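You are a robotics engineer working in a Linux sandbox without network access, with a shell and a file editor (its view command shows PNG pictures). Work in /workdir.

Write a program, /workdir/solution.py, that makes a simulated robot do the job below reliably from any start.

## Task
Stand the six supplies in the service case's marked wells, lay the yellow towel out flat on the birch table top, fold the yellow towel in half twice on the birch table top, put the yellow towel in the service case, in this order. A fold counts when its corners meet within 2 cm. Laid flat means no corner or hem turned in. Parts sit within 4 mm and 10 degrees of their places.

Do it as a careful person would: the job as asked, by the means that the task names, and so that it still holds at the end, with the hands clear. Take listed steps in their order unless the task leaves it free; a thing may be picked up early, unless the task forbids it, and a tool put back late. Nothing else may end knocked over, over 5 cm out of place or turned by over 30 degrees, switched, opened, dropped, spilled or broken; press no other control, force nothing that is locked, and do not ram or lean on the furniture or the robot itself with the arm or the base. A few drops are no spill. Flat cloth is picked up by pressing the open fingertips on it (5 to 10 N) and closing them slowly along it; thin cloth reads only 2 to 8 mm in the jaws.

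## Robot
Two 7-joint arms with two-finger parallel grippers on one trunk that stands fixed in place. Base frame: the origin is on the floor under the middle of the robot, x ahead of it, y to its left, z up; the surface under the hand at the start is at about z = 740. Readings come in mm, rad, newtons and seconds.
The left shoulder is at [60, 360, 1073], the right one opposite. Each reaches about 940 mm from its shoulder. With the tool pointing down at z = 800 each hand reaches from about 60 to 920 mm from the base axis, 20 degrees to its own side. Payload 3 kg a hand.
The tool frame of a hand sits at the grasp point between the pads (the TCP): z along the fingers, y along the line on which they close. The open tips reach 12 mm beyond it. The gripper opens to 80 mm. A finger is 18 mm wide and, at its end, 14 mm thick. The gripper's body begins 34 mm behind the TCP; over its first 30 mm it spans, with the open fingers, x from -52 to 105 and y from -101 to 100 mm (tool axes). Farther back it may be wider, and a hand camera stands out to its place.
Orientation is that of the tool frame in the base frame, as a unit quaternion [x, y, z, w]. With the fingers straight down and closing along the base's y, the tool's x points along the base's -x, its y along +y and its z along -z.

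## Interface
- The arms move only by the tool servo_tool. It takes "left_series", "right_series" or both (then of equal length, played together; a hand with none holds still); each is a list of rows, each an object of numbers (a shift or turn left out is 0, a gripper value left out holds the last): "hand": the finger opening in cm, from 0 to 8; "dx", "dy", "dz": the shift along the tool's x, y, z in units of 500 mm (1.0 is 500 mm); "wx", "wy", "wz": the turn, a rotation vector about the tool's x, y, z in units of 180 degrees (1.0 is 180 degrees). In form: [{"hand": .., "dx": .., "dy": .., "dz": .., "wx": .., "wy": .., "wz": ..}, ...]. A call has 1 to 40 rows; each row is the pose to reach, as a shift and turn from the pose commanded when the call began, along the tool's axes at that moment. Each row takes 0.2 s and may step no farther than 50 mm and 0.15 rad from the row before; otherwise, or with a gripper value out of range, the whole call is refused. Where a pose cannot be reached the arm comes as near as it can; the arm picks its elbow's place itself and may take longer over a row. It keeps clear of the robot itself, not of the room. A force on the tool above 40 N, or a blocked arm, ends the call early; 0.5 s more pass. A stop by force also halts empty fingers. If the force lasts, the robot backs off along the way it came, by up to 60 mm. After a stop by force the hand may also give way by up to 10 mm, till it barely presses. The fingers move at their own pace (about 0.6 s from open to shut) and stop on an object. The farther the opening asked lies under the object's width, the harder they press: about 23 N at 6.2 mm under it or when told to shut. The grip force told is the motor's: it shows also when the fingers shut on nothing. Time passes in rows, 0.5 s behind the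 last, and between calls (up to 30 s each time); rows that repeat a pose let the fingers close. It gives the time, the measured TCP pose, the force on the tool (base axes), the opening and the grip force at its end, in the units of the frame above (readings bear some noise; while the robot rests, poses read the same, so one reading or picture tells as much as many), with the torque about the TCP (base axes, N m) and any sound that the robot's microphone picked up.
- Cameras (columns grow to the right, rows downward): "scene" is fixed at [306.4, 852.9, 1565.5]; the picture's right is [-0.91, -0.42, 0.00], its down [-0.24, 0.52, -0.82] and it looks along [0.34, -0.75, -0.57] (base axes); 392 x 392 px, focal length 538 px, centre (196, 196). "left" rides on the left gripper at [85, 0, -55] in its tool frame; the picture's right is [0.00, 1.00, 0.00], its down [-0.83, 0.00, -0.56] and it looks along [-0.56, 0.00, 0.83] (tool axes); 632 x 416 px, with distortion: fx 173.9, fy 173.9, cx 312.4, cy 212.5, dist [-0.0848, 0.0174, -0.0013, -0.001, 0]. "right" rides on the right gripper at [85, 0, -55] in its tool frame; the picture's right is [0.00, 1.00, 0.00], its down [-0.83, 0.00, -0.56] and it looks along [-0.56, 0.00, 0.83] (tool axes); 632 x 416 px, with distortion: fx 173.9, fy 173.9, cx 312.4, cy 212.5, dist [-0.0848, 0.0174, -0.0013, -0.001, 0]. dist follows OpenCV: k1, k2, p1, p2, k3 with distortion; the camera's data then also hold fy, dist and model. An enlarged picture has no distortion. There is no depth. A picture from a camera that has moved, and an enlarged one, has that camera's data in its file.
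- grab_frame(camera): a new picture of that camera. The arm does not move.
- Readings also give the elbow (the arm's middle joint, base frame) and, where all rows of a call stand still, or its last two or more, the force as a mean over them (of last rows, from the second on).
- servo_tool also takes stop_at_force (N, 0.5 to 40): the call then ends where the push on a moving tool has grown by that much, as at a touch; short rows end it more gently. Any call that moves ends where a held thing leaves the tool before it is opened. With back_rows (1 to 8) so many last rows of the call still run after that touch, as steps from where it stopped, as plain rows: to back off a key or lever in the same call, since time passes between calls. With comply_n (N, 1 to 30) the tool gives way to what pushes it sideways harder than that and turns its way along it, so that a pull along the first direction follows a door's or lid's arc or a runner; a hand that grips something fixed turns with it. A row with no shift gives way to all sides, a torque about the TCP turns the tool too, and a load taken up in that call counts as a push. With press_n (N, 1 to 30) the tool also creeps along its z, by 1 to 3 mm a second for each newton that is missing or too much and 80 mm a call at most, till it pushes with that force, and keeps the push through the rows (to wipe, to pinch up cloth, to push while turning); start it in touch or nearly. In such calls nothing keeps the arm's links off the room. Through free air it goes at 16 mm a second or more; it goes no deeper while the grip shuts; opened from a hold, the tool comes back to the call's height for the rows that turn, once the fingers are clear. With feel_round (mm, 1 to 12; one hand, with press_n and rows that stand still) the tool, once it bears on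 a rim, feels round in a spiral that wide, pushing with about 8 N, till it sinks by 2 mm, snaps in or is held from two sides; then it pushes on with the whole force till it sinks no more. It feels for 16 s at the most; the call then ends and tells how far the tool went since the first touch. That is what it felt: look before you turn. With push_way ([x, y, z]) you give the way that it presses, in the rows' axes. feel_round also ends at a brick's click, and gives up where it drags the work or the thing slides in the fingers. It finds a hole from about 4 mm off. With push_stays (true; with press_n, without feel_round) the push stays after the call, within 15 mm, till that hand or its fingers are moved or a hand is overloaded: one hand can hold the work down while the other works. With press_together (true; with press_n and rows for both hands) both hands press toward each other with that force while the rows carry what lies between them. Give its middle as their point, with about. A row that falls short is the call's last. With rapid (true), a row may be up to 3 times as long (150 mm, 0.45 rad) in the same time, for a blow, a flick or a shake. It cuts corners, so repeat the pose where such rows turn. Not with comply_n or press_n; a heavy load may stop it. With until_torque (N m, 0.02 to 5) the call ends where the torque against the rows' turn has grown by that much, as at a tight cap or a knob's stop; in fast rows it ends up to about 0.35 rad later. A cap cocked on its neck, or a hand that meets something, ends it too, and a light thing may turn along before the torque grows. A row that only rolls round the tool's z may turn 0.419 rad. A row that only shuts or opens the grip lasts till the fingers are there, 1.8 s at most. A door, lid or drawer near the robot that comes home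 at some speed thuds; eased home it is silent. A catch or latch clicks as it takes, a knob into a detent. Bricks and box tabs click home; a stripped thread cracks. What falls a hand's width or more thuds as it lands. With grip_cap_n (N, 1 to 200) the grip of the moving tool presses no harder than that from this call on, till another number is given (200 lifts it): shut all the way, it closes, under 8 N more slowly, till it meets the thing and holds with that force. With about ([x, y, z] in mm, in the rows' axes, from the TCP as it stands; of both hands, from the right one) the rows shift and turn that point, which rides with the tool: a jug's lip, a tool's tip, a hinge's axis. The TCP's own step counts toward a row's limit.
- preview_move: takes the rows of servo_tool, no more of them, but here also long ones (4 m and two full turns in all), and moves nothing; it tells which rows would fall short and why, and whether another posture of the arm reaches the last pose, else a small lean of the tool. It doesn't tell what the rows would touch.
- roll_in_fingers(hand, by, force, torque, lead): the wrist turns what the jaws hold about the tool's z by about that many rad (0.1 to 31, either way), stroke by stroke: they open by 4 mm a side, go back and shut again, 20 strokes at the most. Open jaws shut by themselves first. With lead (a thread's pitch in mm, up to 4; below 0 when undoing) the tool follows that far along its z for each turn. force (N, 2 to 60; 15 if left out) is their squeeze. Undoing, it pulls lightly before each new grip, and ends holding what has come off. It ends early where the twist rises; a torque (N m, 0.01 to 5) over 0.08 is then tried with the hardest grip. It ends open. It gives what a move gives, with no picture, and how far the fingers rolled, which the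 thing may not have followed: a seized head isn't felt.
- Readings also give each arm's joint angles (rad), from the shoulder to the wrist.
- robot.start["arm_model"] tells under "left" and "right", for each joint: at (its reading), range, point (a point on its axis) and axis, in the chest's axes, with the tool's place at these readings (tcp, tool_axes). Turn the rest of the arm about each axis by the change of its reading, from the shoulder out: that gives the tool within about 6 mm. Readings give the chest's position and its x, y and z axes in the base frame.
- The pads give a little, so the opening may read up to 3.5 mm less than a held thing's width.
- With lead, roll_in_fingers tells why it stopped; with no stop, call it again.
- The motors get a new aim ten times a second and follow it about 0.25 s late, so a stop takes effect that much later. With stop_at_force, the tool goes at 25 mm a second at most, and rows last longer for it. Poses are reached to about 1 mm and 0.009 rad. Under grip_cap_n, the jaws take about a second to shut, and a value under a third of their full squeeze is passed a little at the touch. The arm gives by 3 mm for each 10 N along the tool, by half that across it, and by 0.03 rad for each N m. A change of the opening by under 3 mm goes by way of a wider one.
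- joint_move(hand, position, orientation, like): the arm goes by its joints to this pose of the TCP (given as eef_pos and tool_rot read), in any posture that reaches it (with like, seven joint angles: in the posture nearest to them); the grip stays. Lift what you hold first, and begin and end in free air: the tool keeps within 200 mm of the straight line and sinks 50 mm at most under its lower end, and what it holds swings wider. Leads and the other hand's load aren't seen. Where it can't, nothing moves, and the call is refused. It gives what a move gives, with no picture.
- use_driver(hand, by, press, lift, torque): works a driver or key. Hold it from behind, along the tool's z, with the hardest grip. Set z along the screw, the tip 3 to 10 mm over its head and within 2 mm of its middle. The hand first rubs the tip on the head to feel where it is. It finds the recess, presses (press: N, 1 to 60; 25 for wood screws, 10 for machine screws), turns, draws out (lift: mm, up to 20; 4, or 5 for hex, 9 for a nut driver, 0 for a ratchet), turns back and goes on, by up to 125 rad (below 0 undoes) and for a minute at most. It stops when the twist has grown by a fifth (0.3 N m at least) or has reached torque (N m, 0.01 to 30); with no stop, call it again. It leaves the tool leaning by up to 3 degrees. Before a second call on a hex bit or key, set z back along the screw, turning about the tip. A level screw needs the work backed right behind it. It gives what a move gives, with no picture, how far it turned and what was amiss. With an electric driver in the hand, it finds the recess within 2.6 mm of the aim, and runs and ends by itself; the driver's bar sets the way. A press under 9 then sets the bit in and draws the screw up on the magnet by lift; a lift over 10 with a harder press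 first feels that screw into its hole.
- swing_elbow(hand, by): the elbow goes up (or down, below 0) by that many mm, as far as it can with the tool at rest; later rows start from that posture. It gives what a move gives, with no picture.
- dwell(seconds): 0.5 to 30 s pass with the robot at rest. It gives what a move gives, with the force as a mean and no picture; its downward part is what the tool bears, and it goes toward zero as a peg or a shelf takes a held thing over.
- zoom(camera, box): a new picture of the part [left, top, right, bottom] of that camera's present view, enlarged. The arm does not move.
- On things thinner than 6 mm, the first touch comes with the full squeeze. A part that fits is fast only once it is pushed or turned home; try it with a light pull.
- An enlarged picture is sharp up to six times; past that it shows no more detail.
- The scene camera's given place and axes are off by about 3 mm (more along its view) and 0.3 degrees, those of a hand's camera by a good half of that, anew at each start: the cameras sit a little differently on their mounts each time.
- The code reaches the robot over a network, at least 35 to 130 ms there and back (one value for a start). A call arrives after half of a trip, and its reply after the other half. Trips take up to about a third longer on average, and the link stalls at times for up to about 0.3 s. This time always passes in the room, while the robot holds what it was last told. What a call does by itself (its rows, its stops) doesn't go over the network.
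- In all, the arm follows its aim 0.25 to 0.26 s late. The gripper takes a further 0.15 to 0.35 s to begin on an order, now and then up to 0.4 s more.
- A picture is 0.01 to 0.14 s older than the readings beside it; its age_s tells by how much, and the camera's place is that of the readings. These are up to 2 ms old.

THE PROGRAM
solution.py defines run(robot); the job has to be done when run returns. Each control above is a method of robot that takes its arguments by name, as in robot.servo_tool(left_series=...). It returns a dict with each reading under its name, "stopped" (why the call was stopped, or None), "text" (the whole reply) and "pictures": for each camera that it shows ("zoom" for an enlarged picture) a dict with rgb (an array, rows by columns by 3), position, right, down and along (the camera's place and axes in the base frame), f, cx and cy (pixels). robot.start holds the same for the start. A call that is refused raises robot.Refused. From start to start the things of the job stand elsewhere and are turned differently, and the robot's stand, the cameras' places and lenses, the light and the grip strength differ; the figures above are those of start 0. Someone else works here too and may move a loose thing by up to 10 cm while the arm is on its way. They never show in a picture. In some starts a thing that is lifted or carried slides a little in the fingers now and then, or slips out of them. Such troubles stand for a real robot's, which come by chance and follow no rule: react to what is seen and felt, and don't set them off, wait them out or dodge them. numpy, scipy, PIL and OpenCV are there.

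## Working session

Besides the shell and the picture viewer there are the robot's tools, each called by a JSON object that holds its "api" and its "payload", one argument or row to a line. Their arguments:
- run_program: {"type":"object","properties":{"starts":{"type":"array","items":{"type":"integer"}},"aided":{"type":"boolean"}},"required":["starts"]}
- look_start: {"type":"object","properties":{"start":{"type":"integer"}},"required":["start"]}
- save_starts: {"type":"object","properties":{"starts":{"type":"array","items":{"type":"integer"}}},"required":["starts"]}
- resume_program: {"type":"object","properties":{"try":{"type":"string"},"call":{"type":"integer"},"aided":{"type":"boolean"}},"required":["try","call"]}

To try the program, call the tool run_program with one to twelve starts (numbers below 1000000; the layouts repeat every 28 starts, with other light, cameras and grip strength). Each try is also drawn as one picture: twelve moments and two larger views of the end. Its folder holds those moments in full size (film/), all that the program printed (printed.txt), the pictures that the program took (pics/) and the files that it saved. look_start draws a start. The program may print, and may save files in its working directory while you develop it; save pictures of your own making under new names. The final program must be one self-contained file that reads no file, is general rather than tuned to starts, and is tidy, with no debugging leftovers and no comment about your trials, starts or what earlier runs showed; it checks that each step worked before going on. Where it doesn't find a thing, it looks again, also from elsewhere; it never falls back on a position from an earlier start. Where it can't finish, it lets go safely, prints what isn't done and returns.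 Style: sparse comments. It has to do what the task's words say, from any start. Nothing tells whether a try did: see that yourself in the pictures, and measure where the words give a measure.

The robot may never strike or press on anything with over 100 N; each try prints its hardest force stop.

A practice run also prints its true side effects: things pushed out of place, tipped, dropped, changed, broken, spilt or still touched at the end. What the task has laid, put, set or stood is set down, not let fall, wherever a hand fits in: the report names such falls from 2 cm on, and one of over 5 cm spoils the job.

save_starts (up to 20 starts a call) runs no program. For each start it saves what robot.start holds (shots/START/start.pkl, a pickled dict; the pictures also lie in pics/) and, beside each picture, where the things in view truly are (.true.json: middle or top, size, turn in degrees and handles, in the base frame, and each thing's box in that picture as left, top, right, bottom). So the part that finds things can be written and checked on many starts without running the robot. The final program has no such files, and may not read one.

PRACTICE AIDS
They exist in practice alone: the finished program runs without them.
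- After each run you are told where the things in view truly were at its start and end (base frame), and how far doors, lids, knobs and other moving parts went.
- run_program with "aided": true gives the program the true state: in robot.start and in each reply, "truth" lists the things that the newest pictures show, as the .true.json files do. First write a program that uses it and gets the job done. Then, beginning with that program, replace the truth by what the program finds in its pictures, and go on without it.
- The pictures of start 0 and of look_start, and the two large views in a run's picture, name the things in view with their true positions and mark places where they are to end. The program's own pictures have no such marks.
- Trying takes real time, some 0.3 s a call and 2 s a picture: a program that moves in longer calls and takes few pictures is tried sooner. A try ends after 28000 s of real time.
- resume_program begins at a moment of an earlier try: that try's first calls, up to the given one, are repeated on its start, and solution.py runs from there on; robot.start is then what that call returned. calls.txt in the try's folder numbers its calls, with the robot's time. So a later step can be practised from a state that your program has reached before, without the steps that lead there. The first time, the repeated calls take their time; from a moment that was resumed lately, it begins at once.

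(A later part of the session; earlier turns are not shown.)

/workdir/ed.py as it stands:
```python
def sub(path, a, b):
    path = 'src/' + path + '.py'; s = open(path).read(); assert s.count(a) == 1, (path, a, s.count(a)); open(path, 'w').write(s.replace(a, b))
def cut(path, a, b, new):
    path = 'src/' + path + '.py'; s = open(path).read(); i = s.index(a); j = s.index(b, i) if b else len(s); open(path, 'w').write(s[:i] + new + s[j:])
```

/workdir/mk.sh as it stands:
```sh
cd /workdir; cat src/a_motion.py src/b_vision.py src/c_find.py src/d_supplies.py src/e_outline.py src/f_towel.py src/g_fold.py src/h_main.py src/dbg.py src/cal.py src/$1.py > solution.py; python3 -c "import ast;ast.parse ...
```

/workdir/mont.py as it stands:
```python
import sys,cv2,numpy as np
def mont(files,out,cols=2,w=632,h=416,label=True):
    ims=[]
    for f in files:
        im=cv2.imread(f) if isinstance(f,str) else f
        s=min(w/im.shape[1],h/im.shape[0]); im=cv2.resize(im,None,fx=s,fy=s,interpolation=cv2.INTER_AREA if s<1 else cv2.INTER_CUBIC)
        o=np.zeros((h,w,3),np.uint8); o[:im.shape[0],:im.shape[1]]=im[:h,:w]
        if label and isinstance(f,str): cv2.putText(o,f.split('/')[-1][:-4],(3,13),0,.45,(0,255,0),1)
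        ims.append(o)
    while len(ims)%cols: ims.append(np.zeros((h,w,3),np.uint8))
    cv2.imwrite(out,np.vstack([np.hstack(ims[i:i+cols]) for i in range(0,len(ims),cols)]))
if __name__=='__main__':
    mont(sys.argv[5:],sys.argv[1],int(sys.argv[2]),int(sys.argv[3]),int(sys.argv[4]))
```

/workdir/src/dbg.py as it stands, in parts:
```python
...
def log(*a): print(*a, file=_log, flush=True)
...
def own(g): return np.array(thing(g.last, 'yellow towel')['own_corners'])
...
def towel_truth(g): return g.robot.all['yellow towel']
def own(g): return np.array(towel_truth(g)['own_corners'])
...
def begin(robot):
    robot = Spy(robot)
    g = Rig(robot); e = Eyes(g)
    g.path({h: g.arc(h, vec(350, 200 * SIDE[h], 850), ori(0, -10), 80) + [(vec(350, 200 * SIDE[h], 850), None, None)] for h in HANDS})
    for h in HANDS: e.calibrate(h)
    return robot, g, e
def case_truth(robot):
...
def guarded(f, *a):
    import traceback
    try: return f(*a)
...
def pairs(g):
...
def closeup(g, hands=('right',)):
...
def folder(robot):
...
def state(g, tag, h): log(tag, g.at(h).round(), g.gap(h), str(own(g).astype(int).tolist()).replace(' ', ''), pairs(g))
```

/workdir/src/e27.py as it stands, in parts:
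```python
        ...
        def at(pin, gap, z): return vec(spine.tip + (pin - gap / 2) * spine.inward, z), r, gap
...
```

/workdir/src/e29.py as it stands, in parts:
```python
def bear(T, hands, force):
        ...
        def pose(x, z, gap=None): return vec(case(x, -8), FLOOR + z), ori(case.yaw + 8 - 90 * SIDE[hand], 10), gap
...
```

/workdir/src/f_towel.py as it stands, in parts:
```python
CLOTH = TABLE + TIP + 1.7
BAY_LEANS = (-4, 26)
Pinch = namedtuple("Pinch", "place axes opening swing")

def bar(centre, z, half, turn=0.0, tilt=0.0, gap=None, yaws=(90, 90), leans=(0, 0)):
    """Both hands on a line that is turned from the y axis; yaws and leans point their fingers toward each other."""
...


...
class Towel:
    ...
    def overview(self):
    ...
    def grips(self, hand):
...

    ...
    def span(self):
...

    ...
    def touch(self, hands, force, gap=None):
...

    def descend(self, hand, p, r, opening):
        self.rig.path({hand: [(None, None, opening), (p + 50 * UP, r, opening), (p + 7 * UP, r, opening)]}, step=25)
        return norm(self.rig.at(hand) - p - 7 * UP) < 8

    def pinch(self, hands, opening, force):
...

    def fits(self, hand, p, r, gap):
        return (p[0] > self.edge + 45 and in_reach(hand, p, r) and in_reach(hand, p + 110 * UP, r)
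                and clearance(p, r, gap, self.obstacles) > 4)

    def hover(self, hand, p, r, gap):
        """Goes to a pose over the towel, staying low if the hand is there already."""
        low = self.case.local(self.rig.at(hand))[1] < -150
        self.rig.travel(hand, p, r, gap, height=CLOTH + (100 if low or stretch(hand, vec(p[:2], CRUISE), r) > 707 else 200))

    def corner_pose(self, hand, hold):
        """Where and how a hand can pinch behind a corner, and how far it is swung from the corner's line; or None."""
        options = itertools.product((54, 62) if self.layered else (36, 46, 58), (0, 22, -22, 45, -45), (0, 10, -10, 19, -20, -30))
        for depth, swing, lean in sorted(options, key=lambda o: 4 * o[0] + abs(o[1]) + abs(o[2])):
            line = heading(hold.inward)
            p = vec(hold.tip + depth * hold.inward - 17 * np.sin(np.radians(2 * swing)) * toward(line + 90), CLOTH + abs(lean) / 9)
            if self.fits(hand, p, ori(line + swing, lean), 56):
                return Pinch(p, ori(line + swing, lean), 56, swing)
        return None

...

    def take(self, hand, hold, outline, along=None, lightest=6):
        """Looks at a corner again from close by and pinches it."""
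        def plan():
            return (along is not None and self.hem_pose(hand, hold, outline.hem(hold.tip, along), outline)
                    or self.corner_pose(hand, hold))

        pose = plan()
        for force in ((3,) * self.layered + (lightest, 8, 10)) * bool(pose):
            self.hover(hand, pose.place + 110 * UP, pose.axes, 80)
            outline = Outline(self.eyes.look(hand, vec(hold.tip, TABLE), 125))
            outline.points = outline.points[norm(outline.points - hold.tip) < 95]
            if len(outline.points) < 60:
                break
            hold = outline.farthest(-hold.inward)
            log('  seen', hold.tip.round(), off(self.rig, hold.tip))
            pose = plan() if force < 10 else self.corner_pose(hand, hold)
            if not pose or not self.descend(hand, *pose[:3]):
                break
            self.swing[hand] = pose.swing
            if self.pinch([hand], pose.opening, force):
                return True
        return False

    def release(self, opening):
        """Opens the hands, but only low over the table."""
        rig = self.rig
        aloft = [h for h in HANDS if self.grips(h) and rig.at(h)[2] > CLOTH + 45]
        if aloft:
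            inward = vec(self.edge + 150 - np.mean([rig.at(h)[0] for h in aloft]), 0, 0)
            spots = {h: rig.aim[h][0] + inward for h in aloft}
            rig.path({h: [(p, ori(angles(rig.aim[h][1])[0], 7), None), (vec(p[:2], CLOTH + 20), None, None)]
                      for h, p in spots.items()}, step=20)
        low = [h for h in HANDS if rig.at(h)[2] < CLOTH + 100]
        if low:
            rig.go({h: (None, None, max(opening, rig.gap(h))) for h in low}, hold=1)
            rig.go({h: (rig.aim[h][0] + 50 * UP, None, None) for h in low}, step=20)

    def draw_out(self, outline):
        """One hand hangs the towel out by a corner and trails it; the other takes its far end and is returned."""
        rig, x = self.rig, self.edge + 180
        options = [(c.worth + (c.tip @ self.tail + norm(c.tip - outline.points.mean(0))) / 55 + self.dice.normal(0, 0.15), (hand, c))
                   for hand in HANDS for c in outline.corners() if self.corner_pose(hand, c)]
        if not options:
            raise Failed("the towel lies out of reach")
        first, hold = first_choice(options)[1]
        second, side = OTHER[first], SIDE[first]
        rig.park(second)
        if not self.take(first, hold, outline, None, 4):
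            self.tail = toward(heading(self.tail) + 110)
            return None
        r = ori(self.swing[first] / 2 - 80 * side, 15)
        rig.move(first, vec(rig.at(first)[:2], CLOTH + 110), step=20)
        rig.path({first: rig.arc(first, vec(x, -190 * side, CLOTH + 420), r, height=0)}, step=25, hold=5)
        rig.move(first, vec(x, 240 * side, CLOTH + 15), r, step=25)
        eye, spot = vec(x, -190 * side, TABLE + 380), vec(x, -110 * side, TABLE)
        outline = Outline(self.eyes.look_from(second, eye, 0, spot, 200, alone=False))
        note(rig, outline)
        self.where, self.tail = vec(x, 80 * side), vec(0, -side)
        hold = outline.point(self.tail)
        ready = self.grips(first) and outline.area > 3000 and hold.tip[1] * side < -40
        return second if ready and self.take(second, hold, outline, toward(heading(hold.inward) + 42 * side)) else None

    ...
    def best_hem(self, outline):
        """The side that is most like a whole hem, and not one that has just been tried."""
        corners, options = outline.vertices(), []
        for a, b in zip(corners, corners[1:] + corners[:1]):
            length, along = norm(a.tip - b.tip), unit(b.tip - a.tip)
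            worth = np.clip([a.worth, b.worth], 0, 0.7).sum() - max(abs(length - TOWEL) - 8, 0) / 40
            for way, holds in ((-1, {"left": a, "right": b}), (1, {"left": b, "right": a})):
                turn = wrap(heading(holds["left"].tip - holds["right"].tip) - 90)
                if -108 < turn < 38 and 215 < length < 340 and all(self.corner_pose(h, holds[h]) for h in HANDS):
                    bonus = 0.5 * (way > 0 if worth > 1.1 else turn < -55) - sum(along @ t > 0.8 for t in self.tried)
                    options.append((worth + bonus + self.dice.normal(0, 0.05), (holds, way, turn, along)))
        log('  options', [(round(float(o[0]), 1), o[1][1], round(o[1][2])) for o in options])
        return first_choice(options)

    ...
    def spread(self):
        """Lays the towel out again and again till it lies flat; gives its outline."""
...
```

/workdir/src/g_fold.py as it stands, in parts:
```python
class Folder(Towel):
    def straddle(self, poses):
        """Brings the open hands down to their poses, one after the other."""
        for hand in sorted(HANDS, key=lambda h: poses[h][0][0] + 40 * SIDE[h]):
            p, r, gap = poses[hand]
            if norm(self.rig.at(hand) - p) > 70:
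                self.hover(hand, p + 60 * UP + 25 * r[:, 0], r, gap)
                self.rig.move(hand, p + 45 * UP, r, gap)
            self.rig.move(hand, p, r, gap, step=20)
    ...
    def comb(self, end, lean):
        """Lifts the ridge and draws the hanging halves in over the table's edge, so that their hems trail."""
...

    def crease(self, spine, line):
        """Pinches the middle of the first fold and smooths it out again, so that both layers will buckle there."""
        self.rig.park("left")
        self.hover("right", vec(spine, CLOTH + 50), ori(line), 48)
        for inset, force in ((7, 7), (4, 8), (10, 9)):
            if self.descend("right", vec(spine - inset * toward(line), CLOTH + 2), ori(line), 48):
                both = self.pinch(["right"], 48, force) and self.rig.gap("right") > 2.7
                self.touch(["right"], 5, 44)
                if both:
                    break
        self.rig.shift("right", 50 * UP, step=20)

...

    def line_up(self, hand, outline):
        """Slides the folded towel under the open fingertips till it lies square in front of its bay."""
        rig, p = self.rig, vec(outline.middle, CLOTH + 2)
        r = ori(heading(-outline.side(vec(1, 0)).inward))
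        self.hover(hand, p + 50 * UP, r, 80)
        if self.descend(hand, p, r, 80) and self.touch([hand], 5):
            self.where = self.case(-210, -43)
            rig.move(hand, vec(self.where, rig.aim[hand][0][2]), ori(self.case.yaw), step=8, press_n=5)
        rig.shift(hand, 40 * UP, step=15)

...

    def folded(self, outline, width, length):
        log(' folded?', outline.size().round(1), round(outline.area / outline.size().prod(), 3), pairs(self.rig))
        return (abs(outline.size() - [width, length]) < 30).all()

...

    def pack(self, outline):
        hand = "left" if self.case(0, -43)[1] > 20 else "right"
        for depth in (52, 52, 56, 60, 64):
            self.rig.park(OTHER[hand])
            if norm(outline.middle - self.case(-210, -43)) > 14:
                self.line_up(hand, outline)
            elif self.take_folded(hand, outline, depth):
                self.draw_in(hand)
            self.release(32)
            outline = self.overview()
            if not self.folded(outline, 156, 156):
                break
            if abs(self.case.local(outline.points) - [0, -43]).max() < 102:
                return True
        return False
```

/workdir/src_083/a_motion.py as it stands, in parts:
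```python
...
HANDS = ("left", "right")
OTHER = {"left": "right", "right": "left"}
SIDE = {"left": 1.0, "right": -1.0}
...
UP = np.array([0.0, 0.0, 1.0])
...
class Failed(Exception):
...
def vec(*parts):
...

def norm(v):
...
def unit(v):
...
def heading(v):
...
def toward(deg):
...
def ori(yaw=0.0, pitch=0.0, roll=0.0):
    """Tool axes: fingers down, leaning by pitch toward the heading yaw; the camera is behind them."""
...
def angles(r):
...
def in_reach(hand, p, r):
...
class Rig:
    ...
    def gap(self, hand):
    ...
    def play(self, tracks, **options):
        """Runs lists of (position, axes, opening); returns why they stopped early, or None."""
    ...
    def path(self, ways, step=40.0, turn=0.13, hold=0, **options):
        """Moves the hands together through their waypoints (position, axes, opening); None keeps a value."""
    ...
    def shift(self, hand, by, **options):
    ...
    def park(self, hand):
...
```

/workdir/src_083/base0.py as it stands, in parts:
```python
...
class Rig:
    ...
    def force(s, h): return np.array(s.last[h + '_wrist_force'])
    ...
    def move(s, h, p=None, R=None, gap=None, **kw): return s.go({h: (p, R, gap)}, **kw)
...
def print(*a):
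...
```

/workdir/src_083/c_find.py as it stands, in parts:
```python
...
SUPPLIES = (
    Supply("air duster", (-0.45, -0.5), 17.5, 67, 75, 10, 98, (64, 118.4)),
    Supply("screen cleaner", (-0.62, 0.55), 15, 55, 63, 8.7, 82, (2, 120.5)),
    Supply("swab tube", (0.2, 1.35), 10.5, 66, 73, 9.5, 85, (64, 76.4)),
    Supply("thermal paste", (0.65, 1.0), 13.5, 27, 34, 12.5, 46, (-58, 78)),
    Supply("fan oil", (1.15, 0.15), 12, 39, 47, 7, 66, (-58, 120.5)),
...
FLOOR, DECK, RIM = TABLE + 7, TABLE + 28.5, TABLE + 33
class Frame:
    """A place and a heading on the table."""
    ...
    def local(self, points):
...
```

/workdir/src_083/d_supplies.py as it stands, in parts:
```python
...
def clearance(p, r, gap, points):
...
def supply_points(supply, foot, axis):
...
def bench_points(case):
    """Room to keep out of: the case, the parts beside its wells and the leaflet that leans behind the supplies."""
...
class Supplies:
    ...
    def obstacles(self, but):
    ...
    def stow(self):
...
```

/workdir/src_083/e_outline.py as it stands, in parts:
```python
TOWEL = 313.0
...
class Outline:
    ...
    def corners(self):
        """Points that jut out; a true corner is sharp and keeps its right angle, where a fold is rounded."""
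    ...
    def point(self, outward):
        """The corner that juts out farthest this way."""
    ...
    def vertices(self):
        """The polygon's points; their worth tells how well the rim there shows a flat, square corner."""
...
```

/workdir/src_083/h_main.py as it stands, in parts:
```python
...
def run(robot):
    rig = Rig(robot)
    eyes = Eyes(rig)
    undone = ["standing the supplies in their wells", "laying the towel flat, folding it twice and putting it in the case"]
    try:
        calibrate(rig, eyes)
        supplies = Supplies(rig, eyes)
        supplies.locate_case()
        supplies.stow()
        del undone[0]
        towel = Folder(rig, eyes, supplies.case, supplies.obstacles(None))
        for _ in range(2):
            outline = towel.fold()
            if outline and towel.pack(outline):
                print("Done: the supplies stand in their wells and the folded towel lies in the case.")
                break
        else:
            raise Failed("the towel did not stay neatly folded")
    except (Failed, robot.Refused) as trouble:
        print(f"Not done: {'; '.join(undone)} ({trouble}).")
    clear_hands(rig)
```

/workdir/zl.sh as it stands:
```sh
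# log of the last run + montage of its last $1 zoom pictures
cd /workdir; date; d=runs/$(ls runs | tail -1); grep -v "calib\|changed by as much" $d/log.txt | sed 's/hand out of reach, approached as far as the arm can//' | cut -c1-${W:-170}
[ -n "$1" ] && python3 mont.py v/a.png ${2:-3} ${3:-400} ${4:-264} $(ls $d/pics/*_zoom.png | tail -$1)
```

View /workdir/v/a.png

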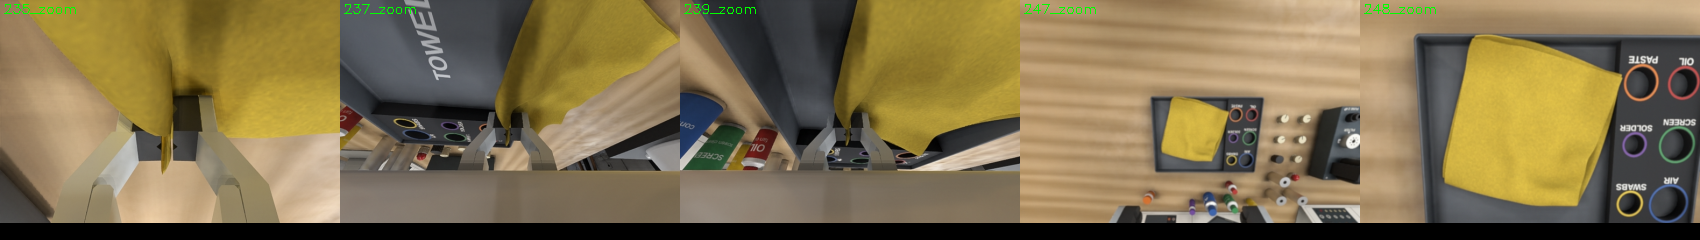

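```bash
cd /workdir
python3 - <<'E'
from ed import *
sub('f_towel','''    def descend(self, hand''','''    def bear(self, hands, force):
        """Sinks the fingertips in short steps till each hand rests on the cloth with about this force."""
        rig = self.rig
        for _ in range(8):
            missing = {h: force - rig.force(h)[2] for h in hands}
            if max(map(abs, missing.values())) < 1.5:
                break
            rig.go({h: (rig.aim[h][0] - np.clip(0.36 * m, -3, 3) * UP, None, None) for h, m in missing.items()}, hold=2)
        log('  bear', [(rig.at(h)[2], rig.force(h)[2]) for h in hands])
        return all(rig.force(h)[2] > force / 3 and rig.at(h)[2] < CLOTH + 25 for h in hands)

    def descend(self, hand''')
sub('f_towel','BAY_LEANS = (-4, 26)\n','')
cut('g_fold','    def line_up','    def folded','''    def line_up(self, outline):
        """Slides the folded towel under the open fingertips till it lies square in front of its bay."""
        rig, self.where = self.rig, self.case(-220, -43)
        hand, r = "left" if self.where[1] > 20 else "right", ori(heading(-outline.side(vec(1, 0)).inward))
        rig.park(OTHER[hand])
        self.hover(hand, vec(outline.middle, CLOTH + 40), r, 80)
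        rig.move(hand, vec(outline.middle, CLOTH + 6), r, step=15)
        if self.bear([hand], 5):
            rig.move(hand, vec(self.where, rig.aim[hand][0][2]), ori(self.case.yaw), step=8)
        rig.shift(hand, 40 * UP, step=15)

    def take_folded(self, hand, outline, side, depth):
        """Beside the corner where both folds meet, one fingertip pins the layers and the other pushes them up against it."""
        rig, spine = self.rig, outline.side(vec(1, 0))
        line = heading(-spine.inward)
        tip, r = spine.tip + side * (spine.worth / 2 - 32) * toward(line + 90), ori(line - 90 * SIDE[hand], 4, -3 * SIDE[hand])
        sweep = [(vec(tip + (depth - gap / 2) * spine.inward, CLOTH + 6), r, gap) for gap in np.linspace(depth + 12, 0, 16)]
        rig.park(OTHER[hand])
        self.hover(hand, sweep[0][0] + 50 * UP, r, depth + 12)
        rig.move(hand, *sweep[0], step=15)
        if not self.bear([hand], 5):
            return False
        sunk = (rig.aim[hand][0] - sweep[0][0])[2]
        rig.play({hand: [(p + sunk * UP, r, gap) for p, r, gap in sweep + sweep[-1:] * 3]})
        state(rig, ' taken', hand)
        return 2.5 < rig.gap(hand) < 20

    def way_in(self, side):
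        """The hand and the poses that draw the towel over the case's near wall; their turn keeps it square."""
        for hand, lean in itertools.product(HANDS[::-int(side)], (4, 12, 20)):
            r, way = ori(self.case.yaw + 23 * side - 90 * SIDE[hand], lean), []
            for x, z in ((-150, 58), (-70, 58), (-10, 50), (52, 24)):
                p = vec(self.case(x, 48 * side - 43), FLOOR + z)
                while clearance(p, r, 26, self.obstacles) < 4:
                    p += UP
                way.append((p, r, None))
            if all(in_reach(hand, p, r) for p, r, _ in way):
                return hand, way
        raise Failed("the case is out of reach")

    def draw_in(self, hand, way):
        p, r, _ = way[-1]
        ahead = r[:, 1] * np.sign(r[0, 1])
        self.where = self.case(0, -43)
        if not self.rig.path({hand: way}, step=8):
            state(self.rig, ' in', hand)
            self.rig.play({hand: [(p + (gap / 2 - 4) * ahead, r, gap) for gap in (8, 12, 16, 20, 24, 24, 24)]})

''')
cut('g_fold','    def pack(',None,'''    def pack(self, outline):
        side = -SIDE[self.flatter]
        hand, way = self.way_in(side)
        log(' pack', side, hand, way[-1][0], angles(way[-1][1]))
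        for depth in (42, 42, 45, 48, 52):
            if norm(outline.middle - self.case(-220, -43)) > 14:
                self.line_up(outline)
            elif self.take_folded(hand, outline, side, depth):
                self.draw_in(hand, way)
            self.release(24)
            outline = self.overview()
            if not self.folded(outline, 156, 156):
                break
            if abs(self.case.local(outline.points) - [0, -43]).max() < 102:
                return True
        return False
''')
E
grep -n "curls" runs/089_start10/log.txt
cat > src/e30.py <<'E'
def housed(case): return np.vstack([bench_points(case)] + [supply_points(s, vec(case(s.well), FLOOR), UP) for s in SUPPLIES])
def run(robot):
    g, e, case, T = folder(robot); T.obstacles = housed(case); T.flatter = 'right'
    def go():
        log(T.pack(T.overview()))
        o = T.overview(); hand = 'left'; g.park('right')
        hold = o.point(unit([-1, -1])); p = hold.tip + 50 * hold.inward; r = ori(heading(hold.inward), -5)
        T.hover(hand, vec(p, CLOTH + 50), r, 48)
        for z in (10, 8, 6, 4, 2):
            g.move(hand, vec(p, CLOTH + 7 + z), r, 48, step=10, hold=2); f = g.force(hand)[2]
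            g.move(hand, gap=0); log(z, f, g.at(hand)[2], g.gap(hand))
            if T.grips(hand): break
            g.move(hand, vec(p, CLOTH + 25), r); g.move(hand, gap=48)
        g.shift(hand, 60 * UP, step=10); state(g, 'lift', hand); closeup(g, [hand])
    guarded(go)
E
sh mk.sh e30
```

```text
35:  curls [('c1:2', 1), ('c2:3', 0), ('c3:2', 1), ('c0:2', 1)]
```

```bash
cd /workdir; sed -i 's/side = -SIDE\[self.flatter\]/side = SIDE[self.flatter]/' src/g_fold.py; sed -i "s/T.flatter = 'right'/T.flatter = 'left'/" src/e30.py; sh mk.sh e30
```

```text
(no output)
```

{"api": "resume_program", "payload": {
  "try": "091_start10",
  "call": 174,
  "aided": true
}}

```text
start 10: the program ran to its end; ended at 474 s after 43 calls; force stops 0; side effects: call towel is still touched; picture: runs/098_start10/film.png
truly, at the start (base frame, mm): air duster can middle [810.0, 206.0, 789.0], turned -104.0 degrees; screen cleaner bottle middle [814.0, 270.0, 781.0], turned -107.0 degrees; foam swab tube middle [824.0, 341.0, 782.0], turned -33.0 degrees; thermal paste jar middle [803.0, 20.0, 763.0], turned -160.0 degrees; fan oil bottle middle [767.0, 271.0, 773.0], turned 89.0 degrees; solder coil tube middle [827.0, 154.0, 776.0], turned -62.0 degrees; yellow towel middle [619.0, -157.0, 762.0], its own corners [[701.0, -109.0, 749.0], [683.0, -166.0, 741.0], [624.0, -242.0, 748.0], [524.0, -62.0, 741.0]], 19% lying open; birch table top top [661.0, 115.0, 740.0], turned 90.0 degrees; service case top [621.0, 147.0, 747.0], turned 90.0 degrees; amplifier knob middle [571.0, 405.0, 749.0], turned -65.0 degrees; amplifier knob middle [571.0, 465.0, 749.0], turned -130.0 degrees; amplifier knob middle [627.0, 405.0, 749.0], turned -110.0 degrees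; amplifier knob middle [627.0, 465.0, 749.0], turned -30.0 degrees; fuse cap middle [683.0, 405.0, 753.0], turned -90.0 degrees; service case middle [621.0, 190.0, 756.0], turned -90.0 degrees; amplifier knob middle [683.0, 465.0, 749.0], turned -80.0 degrees
truly, at the end (base frame, mm): air duster can middle [810.0, 206.0, 789.0], turned -104.0 degrees; screen cleaner bottle middle [814.0, 270.0, 781.0], turned -107.0 degrees; foam swab tube middle [824.0, 341.0, 782.0], turned -33.0 degrees; thermal paste jar middle [803.0, 20.0, 763.0], turned -160.0 degrees; fan oil bottle middle [767.0, 271.0, 773.0], turned 89.0 degrees; solder coil tube middle [827.0, 154.0, 776.0], turned -62.0 degrees; yellow towel middle [628.0, 155.0, 758.0], its own corners [[556.0, 101.0, 816.0], [547.0, 87.0, 748.0], [545.0, 89.0, 749.0], [544.0, 88.0, 756.0]], 26% lying open; birch table top top [661.0, 115.0, 740.0], turned 90.0 degrees; service case top [621.0, 147.0, 747.0], turned 90.0 degrees; service case middle [621.0, 190.0, 756.0], turned -90.0 degrees; blue t-shirt middle [506.0, -504.0, 781.0], its own corners (two of the hem, then the upper outer ends) [[370.0, -460.0, 742.0], [506.0, -486.0, 741.0], [420.0, -580.0, 743.0], [436.0, -425.0, 741.0]], the middle of its top edge [645.0, -512.0, 749.0], 13% lying open; amplifier knob middle [571.0, 405.0, 749.0], turned -65.0 degrees; amplifier knob middle [627.0, 405.0, 749.0], turned -110.0 degrees; fuse cap middle [683.0, 405.0, 753.0], turned -90.0 degrees; tube shield middle [739.0, 405.0, 771.0], turned -90.0 degrees; amplifier knob middle [571.0, 465.0, 749.0], turned -130.0 degrees
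```

```bash
cd /workdir; sh zl.sh 2 2 400 280
```

```text
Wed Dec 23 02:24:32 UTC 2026
edge 236.0 246.0
view[9] t=411.8 area=0.261 own=[[318,64,749],[325,62,741],[317,64,742],[316,62,748]] open=0.27 top=757.0 
 pack 1.0 left [673. 195. 795.] [-67.   4.   0.]
  bear [(np.float64(755.0), np.float64(5.05))]
 taken [437. 187. 756.] 7.1 [[317,69,748],[322,66,741],[315,68,742],[314,66,748]] pairs=[9,6,7,4,6,11]
 in [673. 196. 794.] 4.5 [[560,97,755],[548,87,748],[545,89,749],[545,88,756]] pairs=[17,7,4,18,18,9]
view[26] t=449.0 area=0.267 own=[[560,97,755],[548,87,748],[545,89,749],[544,88,756]] open=0.26 top=777.0 
 folded? [165.4 168. ] 0.942 pairs=[17,7,4,18,18,9]
True
view[29] t=450.7 area=0.267 own=[[560,97,755],[548,87,748],[545,89,749],[544,88,756]] open=0.26 top=777.0 
10 -0.65 770.5 0.2
8 -0.16 769.5 0.0
6 0.24 767.1 2.3
lift [579. 118. 827.] 2.3 [[556,101,816],[547,87,748],[545,89,749],[544,88,756]] pairs=[70,7,3,63,69,9]
```

View /workdir/v/a.png

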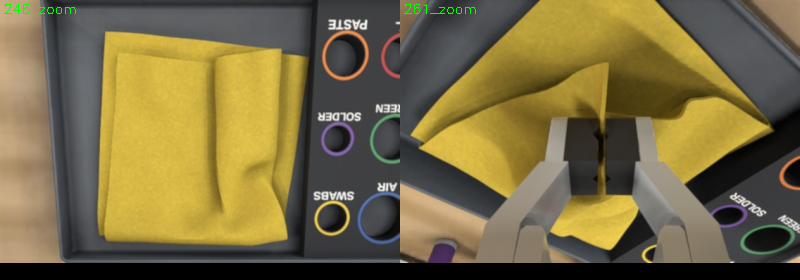

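```bash
cd /workdir
python3 - <<'E'
from ed import *
cut('g_fold','    def line_up','    def folded','''    def line_up(self, outline, place, facing):
        """Slides the folded towel there under the open fingertips, and turns the side that faces this way to the case."""
        rig, hand = self.rig, "left" if place[1] > 20 else "right"
        rig.park(OTHER[hand])
        self.hover(hand, vec(outline.middle, CLOTH + 40), ori(heading(-outline.side(facing).inward)), 80)
        rig.move(hand, vec(outline.middle, CLOTH + 6), step=15)
        slid = self.bear([hand], 5) and not rig.move(hand, vec(place, rig.aim[hand][0][2]), ori(self.case.yaw), step=8, turn=0.07)
        self.where = rig.at(hand)[:2]
        return slid

    def take_folded(self, outline, depth):
        """At the corner where both folds meet, one fingertip pins the layers and the other pushes them up against it."""
        rig, spine = self.rig, outline.side(vec(1, 0))
        line = heading(-spine.inward)
        tip, r = spine.tip + (spine.worth / 2 - 17) * toward(line + 90), ori(line - 90, 0, -3)
        sweep = [(vec(tip + (depth - gap / 2) * spine.inward, CLOTH + 6), r, gap) for gap in np.linspace(depth + 12, 0, 16)]
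        rig.park("right")
        self.hover("left", sweep[0][0] + 50 * UP, r, depth + 12)
        rig.move("left", *sweep[0], step=15)
        if not self.bear(["left"], 5):
            return False
        sunk = (rig.aim["left"][0] - sweep[0][0])[2]
        rig.play({"left": [(p + sunk * UP, r, gap) for p, r, gap in sweep + sweep[-1:] * 3]})
        state(rig, ' taken', 'left')
        return 2.5 < rig.gap("left") < 20

    def draw_in(self):
        """Draws the towel slantwise over the case's near wall, which keeps it square, and lets its corner down."""
        rig, way, line = self.rig, [], self.case.yaw + 18
        leans = [ori(line - 90, lean) for lean in (-16, -8, 0, 10, 20)]
        r = next((r for r in leans if in_reach("left", vec(self.case(52, 20), RIM), r)), leans[-1])
        for back, z in ((215, 58), (130, 58), (65, 50), (0, 24)):
            p = vec(self.case(52, 20) - back * toward(line), FLOOR + z)
            while clearance(p, r, 26, self.obstacles) < 5:
                p += UP
            way.append((p, r, None))
        self.where = self.case(0, -43)
        if not rig.path({"left": way}, step=8):
            state(rig, ' in', 'left')
            rig.play({"left": [(p + (gap / 2 - 4) * vec(toward(line), 0), r, gap) for gap in (8, 12, 16, 20, 24, 24, 24)]})

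''')
cut('g_fold','    def pack(',None,'''    def pack(self, outline):
        place, ready = self.case(-220, -116), self.flatter == "left"
        for depth in (42, 42, 45, 48, 52):
            if not ready or norm(outline.middle - place) > 14:
                ready = self.line_up(outline, place, toward(0 if ready else -90)) or ready
            elif self.take_folded(outline, depth):
                self.draw_in()
            self.release(24)
            outline = self.overview()
            if not self.folded(outline, 156, 156):
                break
            if abs(self.case.local(outline.points) - [0, -43]).max() < 102:
                return True
        return False
''')
E
cat > src/e30.py <<'E'
def housed(case): return np.vstack([bench_points(case)] + [supply_points(s, vec(case(s.well), FLOOR), UP) for s in SUPPLIES])
def run(robot):
    g, e, case, T = folder(robot); T.obstacles = housed(case)
    T.flatter = 'left' if own(g)[:, 1].mean() < towel_truth(g)['centre'][1] else 'right'; T.where = vec(towel_truth(g)['centre'][:2])
    guarded(lambda: log(T.pack(T.overview())))
E
sh mk.sh e30
```

```text
(no output)
```

{"api": "resume_program", "payload": {
  "try": "089_start10",
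  "call": 154,
  "aided": true
}}

```text
start 10: the program ran to its end; ended at 521 s after 72 calls; force stops 0; side effects: none; picture: runs/099_start10/film.png
truly, at the start (base frame, mm): air duster can middle [810.0, 206.0, 789.0], turned -104.0 degrees; screen cleaner bottle middle [814.0, 270.0, 781.0], turned -107.0 degrees; foam swab tube middle [824.0, 341.0, 782.0], turned -33.0 degrees; thermal paste jar middle [803.0, 20.0, 763.0], turned -160.0 degrees; fan oil bottle middle [767.0, 271.0, 773.0], turned 89.0 degrees; solder coil tube middle [827.0, 154.0, 776.0], turned -62.0 degrees; yellow towel middle [619.0, -157.0, 762.0], its own corners [[701.0, -109.0, 749.0], [683.0, -166.0, 741.0], [624.0, -242.0, 748.0], [524.0, -62.0, 741.0]], 19% lying open; birch table top top [661.0, 115.0, 740.0], turned 90.0 degrees; service case top [621.0, 147.0, 747.0], turned 90.0 degrees; amplifier knob middle [571.0, 405.0, 749.0], turned -65.0 degrees; amplifier knob middle [571.0, 465.0, 749.0], turned -130.0 degrees; amplifier knob middle [627.0, 405.0, 749.0], turned -110.0 degrees; amplifier knob middle [627.0, 465.0, 749.0], turned -30.0 degrees; fuse cap middle [683.0, 405.0, 753.0], turned -90.0 degrees; service case middle [621.0, 190.0, 756.0], turned -90.0 degrees; amplifier knob middle [683.0, 465.0, 749.0], turned -80.0 degrees
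truly, at the end (base frame, mm): air duster can middle [810.0, 206.0, 789.0], turned -104.0 degrees; screen cleaner bottle middle [814.0, 270.0, 781.0], turned -107.0 degrees; foam swab tube middle [824.0, 341.0, 782.0], turned -33.0 degrees; thermal paste jar middle [803.0, 20.0, 763.0], turned -160.0 degrees; fan oil bottle middle [767.0, 271.0, 773.0], turned 89.0 degrees; solder coil tube middle [827.0, 154.0, 776.0], turned -62.0 degrees; yellow towel middle [403.0, 75.0, 761.0], its own corners [[352.0, 1.0, 769.0], [379.0, 35.0, 774.0], [377.0, 20.0, 774.0], [353.0, 18.0, 763.0]], 19% lying open; birch table top top [661.0, 115.0, 740.0], turned 90.0 degrees; service case top [480.0, 101.0, 747.0], turned 86.0 degrees; service case middle [483.0, 145.0, 756.0], turned -94.0 degrees; amplifier knob middle [571.0, 465.0, 749.0], turned -130.0 degrees; amplifier knob middle [571.0, 405.0, 749.0], turned -65.0 degrees; tube amplifier chassis middle [641.0, 665.0, 799.0], turned -90.0 degrees; amplifier knob middle [627.0, 465.0, 749.0], turned -30.0 degrees; amplifier knob middle [627.0, 405.0, 749.0], turned -110.0 degrees; amplifier knob middle [683.0, 465.0, 749.0], turned -80.0 degrees
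```

```bash
cd /workdir; sh zl.sh 1 1 400 280
```

```text
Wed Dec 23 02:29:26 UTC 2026
edge 236.0 246.0
view[7] t=375.8 area=0.261 own=[[298,-76,749],[305,-77,741],[297,-76,742],[297,-77,748]] open=0.26 top=757.0 
  bear [(np.float64(756.1), np.float64(6.42))]
view[22] t=406.1 area=0.262 own=[[323,-2,749],[330,-4,741],[322,-2,742],[321,-4,748]] open=0.26 top=757.0 
 folded? [161.9 163. ] 0.972 pairs=[11,6,8,3,7,11]
  bear [(np.float64(754.3), np.float64(5.79))]
 taken [442. 132. 755.] 4.4 [[328,0,748],[334,-2,741],[327,-1,742],[326,-3,747]] pairs=[9,5,7,4,6,10]
 in [673. 210. 783.] 4.3 [[547,98,755],[543,91,749],[540,93,750],[540,94,756]] pairs=[10,6,4,8,10,8]
view[39] t=444.7 area=0.265 own=[[548,98,755],[543,91,749],[540,93,750],[540,94,756]] open=0.26 top=774.0 
 folded? [163.5 166.7] 0.954 pairs=[10,6,4,9,11,8]
  bear [(np.float64(763.1), np.float64(6.2))]
view[49] t=468.8 area=0.222 own=[[359,12,780],[380,39,763],[382,27,762],[372,35,781]] open=0.21 top=797.0 
 folded? [143.6 173.5] 0.872 pairs=[38,23,12,26,33,20]
  bear [(np.float64(763.0), np.float64(5.96))]
view[61] t=495.1 area=0.211 own=[[358,8,779],[380,39,771],[382,26,771],[363,27,771]] open=0.2 top=800.0 
 folded? [134.3 177. ] 0.869 pairs=[39,19,13,21,31,21]
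  bear [(np.float64(763.1), np.float64(5.2))]
view[72] t=520.2 area=0.200 own=[[352,1,769],[379,35,774],[377,20,774],[353,18,763]] open=0.19 top=795.0 
 folded? [129.5 175.4] 0.865 pairs=[44,26,15,18,32,33]
False
```

View /workdir/v/a.png

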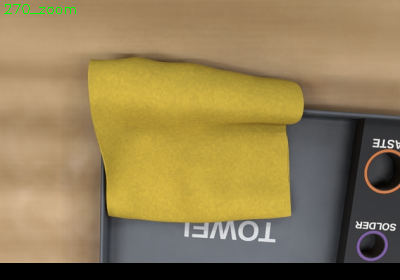

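```bash
cd /workdir
python3 zs.py 1 500 340 099:10:193
```

```text
(no output)
```

View /workdir/v/a.png

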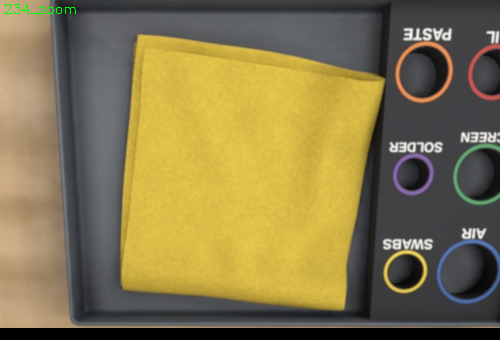

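```bash
cd /workdir; grep -A4 "view\[\(106\|146\|174\|192\)\]" runs/089_start9/log.txt | cut -c1-200; python3 zs.py 4 400 300 089:9:97,106,146,174
```

```text
view[106] t=253.6 area=0.991 own=[[315,-459,743],[609,-426,741],[623,-141,741],[312,-143,741]] open=0.98 top=750.0 
  worth [('c0:1', 1.0), ('c1:18', -0.0), ('c2:3', 0.8), ('c3:1', 0.9)] 1 290
  options [(0.3, 1, 1), (1.3, -1, -90), (0.4, -1, 1)]
 hem -1 -90 309
  seen [ 312. -144.] c3:1
--
view[146] t=348.1 area=1.009 own=[[631,-457,743],[612,-162,741],[317,-138,741],[314,-454,741]] open=1.0 top=751.0 
  worth [('c3:1', 0.8), ('c0:1', 1.0), ('c1:17', 0.0), ('c2:2', 0.9)] 1 297
  options [(0.7, 1, 3), (1.0, -1, -91), (0.4, -1, -1)]
 hem -1 -91 297
  seen [ 317. -140.] c2:2
--
view[174] t=416.6 area=0.754 own=[[599,-207,741],[365,-175,752],[328,-408,741],[636,-354,741]] open=0.75 top=768.0 
  worth [('c2:1', 0.9), ('c3:2', 0.9), ('c0:79', 0.7), ('c1:53', -0.1)] 1 228
  options [(2.0, 1, -80), (-0.5, 1, 10), (0.8, -1, -81), (-2.1, -1, 4)]
 hem 1 -80 310
  seen [ 327. -407.] c2:1
--
view[192] t=457.1 area=0.736 own=[[597,-207,741],[364,-174,752],[344,-414,742],[636,-354,741]] open=0.73 top=772.0 
  worth [('c2:2', 0.9), ('c3:2', 0.9), ('c0:78', 0.8), ('c1:48', -0.8)] 1 228
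  options [(-0.5, 1, 11), (0.6, -1, -80), (-2.1, -1, 7)]
 hem -1 -80 279
  seen [ 311. -188.] c1:54
```

View /workdir/v/a.png

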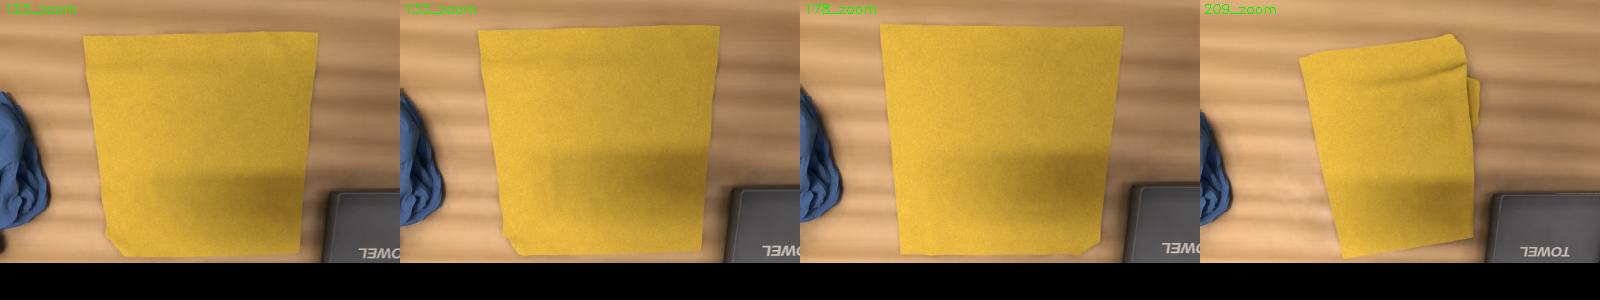

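```bash
cd /workdir; cp -r src src_099; python3 - <<'E'
from ed import *
cut('g_fold','    def crease','    def line_up','''    def crease(self, outline):
        """Pinches the middle of the first fold and smooths it out again, so that both layers will buckle there."""
        middle, line, width = strip(outline)
        self.rig.park("left")
        self.hover("right", vec(middle + width / 2 * toward(line), CLOTH + 50), ori(line), 48)
        for inset, force in ((7, 7), (4, 8), (10, 9)):
            if self.descend("right", vec(middle + (width / 2 - inset) * toward(line), CLOTH + 2), ori(line), 48):
                both = self.pinch(["right"], 48, force) and self.rig.gap("right") > 2.7
                self.touch(["right"], 5, 44)
                if both:
                    break
        self.rig.shift("right", 50 * UP, step=20)

    def push(self, outline, by):
        """Slides the strip's halves toward each other, so that a ridge rises at the crease, or apart again."""
        rig, (middle, line, _) = self.rig, strip(outline)
        start, end = (bar(middle - 10 * toward(line), CLOTH + 5, half, line, gap=80, leans=(16, 16)) for half in (104, 104 - by))
        if self.straddle(start) and self.bear(HANDS, 7):
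            rig.go({h: (vec(p[:2], rig.aim[h][0][2]), None, None) for h, (p, _, _) in end.items()}, step=2, hold=2)
            log('  pushed', [rig.force(h) for h in HANDS])

    def take_ridge(self, outline):
        """Grips both ends of the ridge, the way round that brings the flatter corner out on top."""
        middle, line, width = strip(outline)
        turn = line - 90 * SIDE[self.flatter]
        if not self.straddle(bar(middle + toward(line), CLOTH + 2.5, width / 2 - 13, turn, gap=32, leans=(13, 13))):
            return False
        closeup(self.rig, [OTHER[self.flatter]])
        self.rig.go({h: (None, None, 0) for h in HANDS})
        log(' ridge', [self.rig.gap(h) for h in HANDS]); closeup(self.rig, [OTHER[self.flatter]])
        return all(2.7 < self.rig.gap(h) < 10 for h in HANDS)

    def quarter(self, outline):
        for _ in range(7):
            if outline.size()[1] > TOWEL - 10:
                self.crease(outline)
                self.push(outline, 16)
            elif self.take_ridge(outline):
                return self.comb(200, 13)
            else:
                self.release(32)
                self.push(outline, -17)
            self.release(32)
            outline = self.overview()
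            if not self.folded(outline, 300, 25, 0.9):
                break
        return False

''')
sub('g_fold','class Folder(Towel):','''def strip(outline):
    """The middle of the halved towel, the heading from its hems to its fold, and its width."""
    spine, hems = outline.side(vec(1, 0)).tip, outline.side(vec(-1, 0)).tip
    return (spine + hems) / 2, heading(spine - hems), norm(spine - hems)


class Folder(Towel):''')
sub('g_fold','self.case.yaw + 18','self.case.yaw + 23')
sub('g_fold','vec(self.case(52, 20), RIM)','vec(self.case(50, 12), RIM)')
sub('g_fold','self.case(52, 20) - back','self.case(50, 12) - back')
sub('g_fold','((215, 58), (130, 58)','((222, 58), (135, 58)')
cut('g_fold','    def folded',None,'''    def folded(self, outline, length, slack, fill):
        """Layers that do not meet make the outline too large or leave gaps at its corners."""
        size = outline.size()
        log(' folded?', size.round(1), round(outline.area / size.prod(), 3), pairs(self.rig))
        return (abs(size - [159, length]) < slack).all() and outline.area > fill * size.prod()

    def fold(self):
        """Spreads the towel and folds it twice; False if a fold went wrong."""
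        outline = self.spread()
        self.tail, self.layered = vec(-1.5, -1.5 * SIDE[self.flatter]), True
        for step, opening, length in ((self.halve, 30, 317), (self.quarter, 24, 159)):
            done = step(outline)
            self.release(opening)
            outline = self.overview()
            if not (self.folded(outline, length, 12, 0.93) and done):
                return False
        return True

    def pack(self):
        place, ready = self.case(-220, -138), self.flatter == "left"
        self.tail = vec(-1.5, -1.5)
        for depth in (42, 42, 42, 45, 48, 52, 56):
            outline = self.overview()
            local = self.case.local(outline.points)
            if not self.folded(outline, 159, 14, 0.925):
                break
            if local[:, 0].max() > -104:
                return abs(local - [0, -43]).max() < 113
            if not ready or norm(outline.middle - place) > 14:
                ready = self.line_up(outline, place, toward(0 if ready else -90)) or ready
            elif self.take_folded(outline, depth):
                self.draw_in()
            self.release(24)
        return False
''')
sub('f_towel','''            rig.go({h: (rig.aim[h][0] + 50 * UP, None, None) for h in low}, step=20)
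''','''            rig.go({h: (rig.aim[h][0] + 50 * UP, None, None) for h in low}, step=20)
        if len(low) == 2 and self.span()[1] < 125:
            apart = vec(70 * toward(self.span()[2] + 90), 0)
            rig.go({h: (rig.aim[h][0] + SIDE[h] * apart + 90 * UP, None, None) for h in low})
''')
sub('f_towel','''    def fits(self''','''    def graze(self, hand, pose):
        """Shuts the fingers ever lower over the cloth till they catch its top layer."""
        for z in (11, 8.5, 6, 4, 2):
            self.rig.path({hand: [(pose.place + 22 * UP, pose.axes, None), (None, None, pose.opening),
                                  (pose.place + z * UP, None, None)]}, step=15, hold=1)
            self.rig.move(hand, gap=0)
            if self.grips(hand):
                log(' pinch', hand, f'0.{z:02.0f}', [], self.rig.gap(hand))
                return True
        return False

    def fits(self''')
sub('f_towel','''            if self.fits(hand, p, ori(line + swing, lean), 56):''','''            p += 9 * UP * self.in_case(p)
            if self.fits(hand, p, ori(line + swing, lean), 56):''')
sub('f_towel','(54, 62) if self.layered','(48, 60, 75) if self.layered')
sub('f_towel','''    def hover(self''','''    def in_case(self, p):
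        return (abs(self.case.local(p)) < [100, 145]).all()

    def hover(self''')
sub('f_towel','''along=None, lightest=6):
        """Looks at a corner again from close by and pinches it."""''','''along=None, lightest=6):
        """Looks at a corner again from close by and pinches it; with no force, only its top layer."""''')
sub('f_towel','((3,) * self.layered + (lightest, 8, 10)) * bool(pose)','((0, 4, 8, 10) if self.layered or not lightest else (lightest, 8, 10)) * bool(pose)')
sub('f_towel','''            if not pose or not self.descend(hand, *pose[:3]):''','''            if not pose or not self.descend(hand, pose.place + 15 * UP * (not force), pose.axes, pose.opening):''')
sub('f_towel','if self.pinch([hand], pose.opening, force):','if self.pinch([hand], pose.opening, force) if force else self.graze(hand, pose):')
sub('f_towel','self.take(first, hold, outline, None, 4)','self.take(first, hold, outline, None, 0)')
sub('f_towel','rig.move(first, vec(rig.at(first)[:2], CLOTH + 110), step=20)','rig.move(first, vec(rig.at(first)[:2], CLOTH + (330 if self.in_case(rig.at(first)) else 110)), step=20)')
sub('f_towel','''                    bonus = 0.5 * (way > 0 if worth > 1.1 else turn < -55) - sum(along @ t > 0.8 for t in self.tried)''','''                    bonus = 0.5 * (way > 0 if worth > 1.1 else turn < -55) + 1.3 * (way > 0 and nearly_flat)
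                    bonus -= (1 + nearly_flat) * sum(along @ t > 0.8 for t in self.tried)''')
sub('f_towel','corners, options = outline.vertices(), []','corners, options, nearly_flat = outline.vertices(), [], outline.area > 0.95 * TOWEL ** 2')
sub('h_main','''        for _ in range(2):
            outline = towel.fold()
            if outline and towel.pack(outline):
                print("Done: the supplies stand in their wells and the folded towel lies in the case.")
                break
        else:
            raise Failed("the towel did not stay neatly folded")''','''        for _ in range(6):
            if towel.fold():
                supplies.stow()
                towel.case, towel.obstacles = supplies.case, supplies.obstacles(None)
                if towel.pack():
                    break
        else:
            raise Failed("the towel did not stay neatly folded")
        print("Done: the supplies stand in their wells and the folded towel lies in the case.")''')
E
cat > src/e11.py <<'E'
def housed(case): return np.vstack([bench_points(case)] + [supply_points(s, vec(case(s.well), FLOOR), UP) for s in SUPPLIES])
def run(robot):
    robot, g, e = begin(robot)
    case = Frame(case_truth(robot), 0)
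    T = Folder(g, e, case, housed(case)); bh = T.best_hem
    def limited(o):
        if g.last['time_s'] > 560: raise Failed('time')
        return bh(o)
    T.best_hem = limited
    def go():
        for _ in range(3):
            if T.fold() and T.pack(): log('PACKED'); break
    try: go()
    except Failed as f: log(f)
E
sh mk.sh e11
```

```text
(no output)
```

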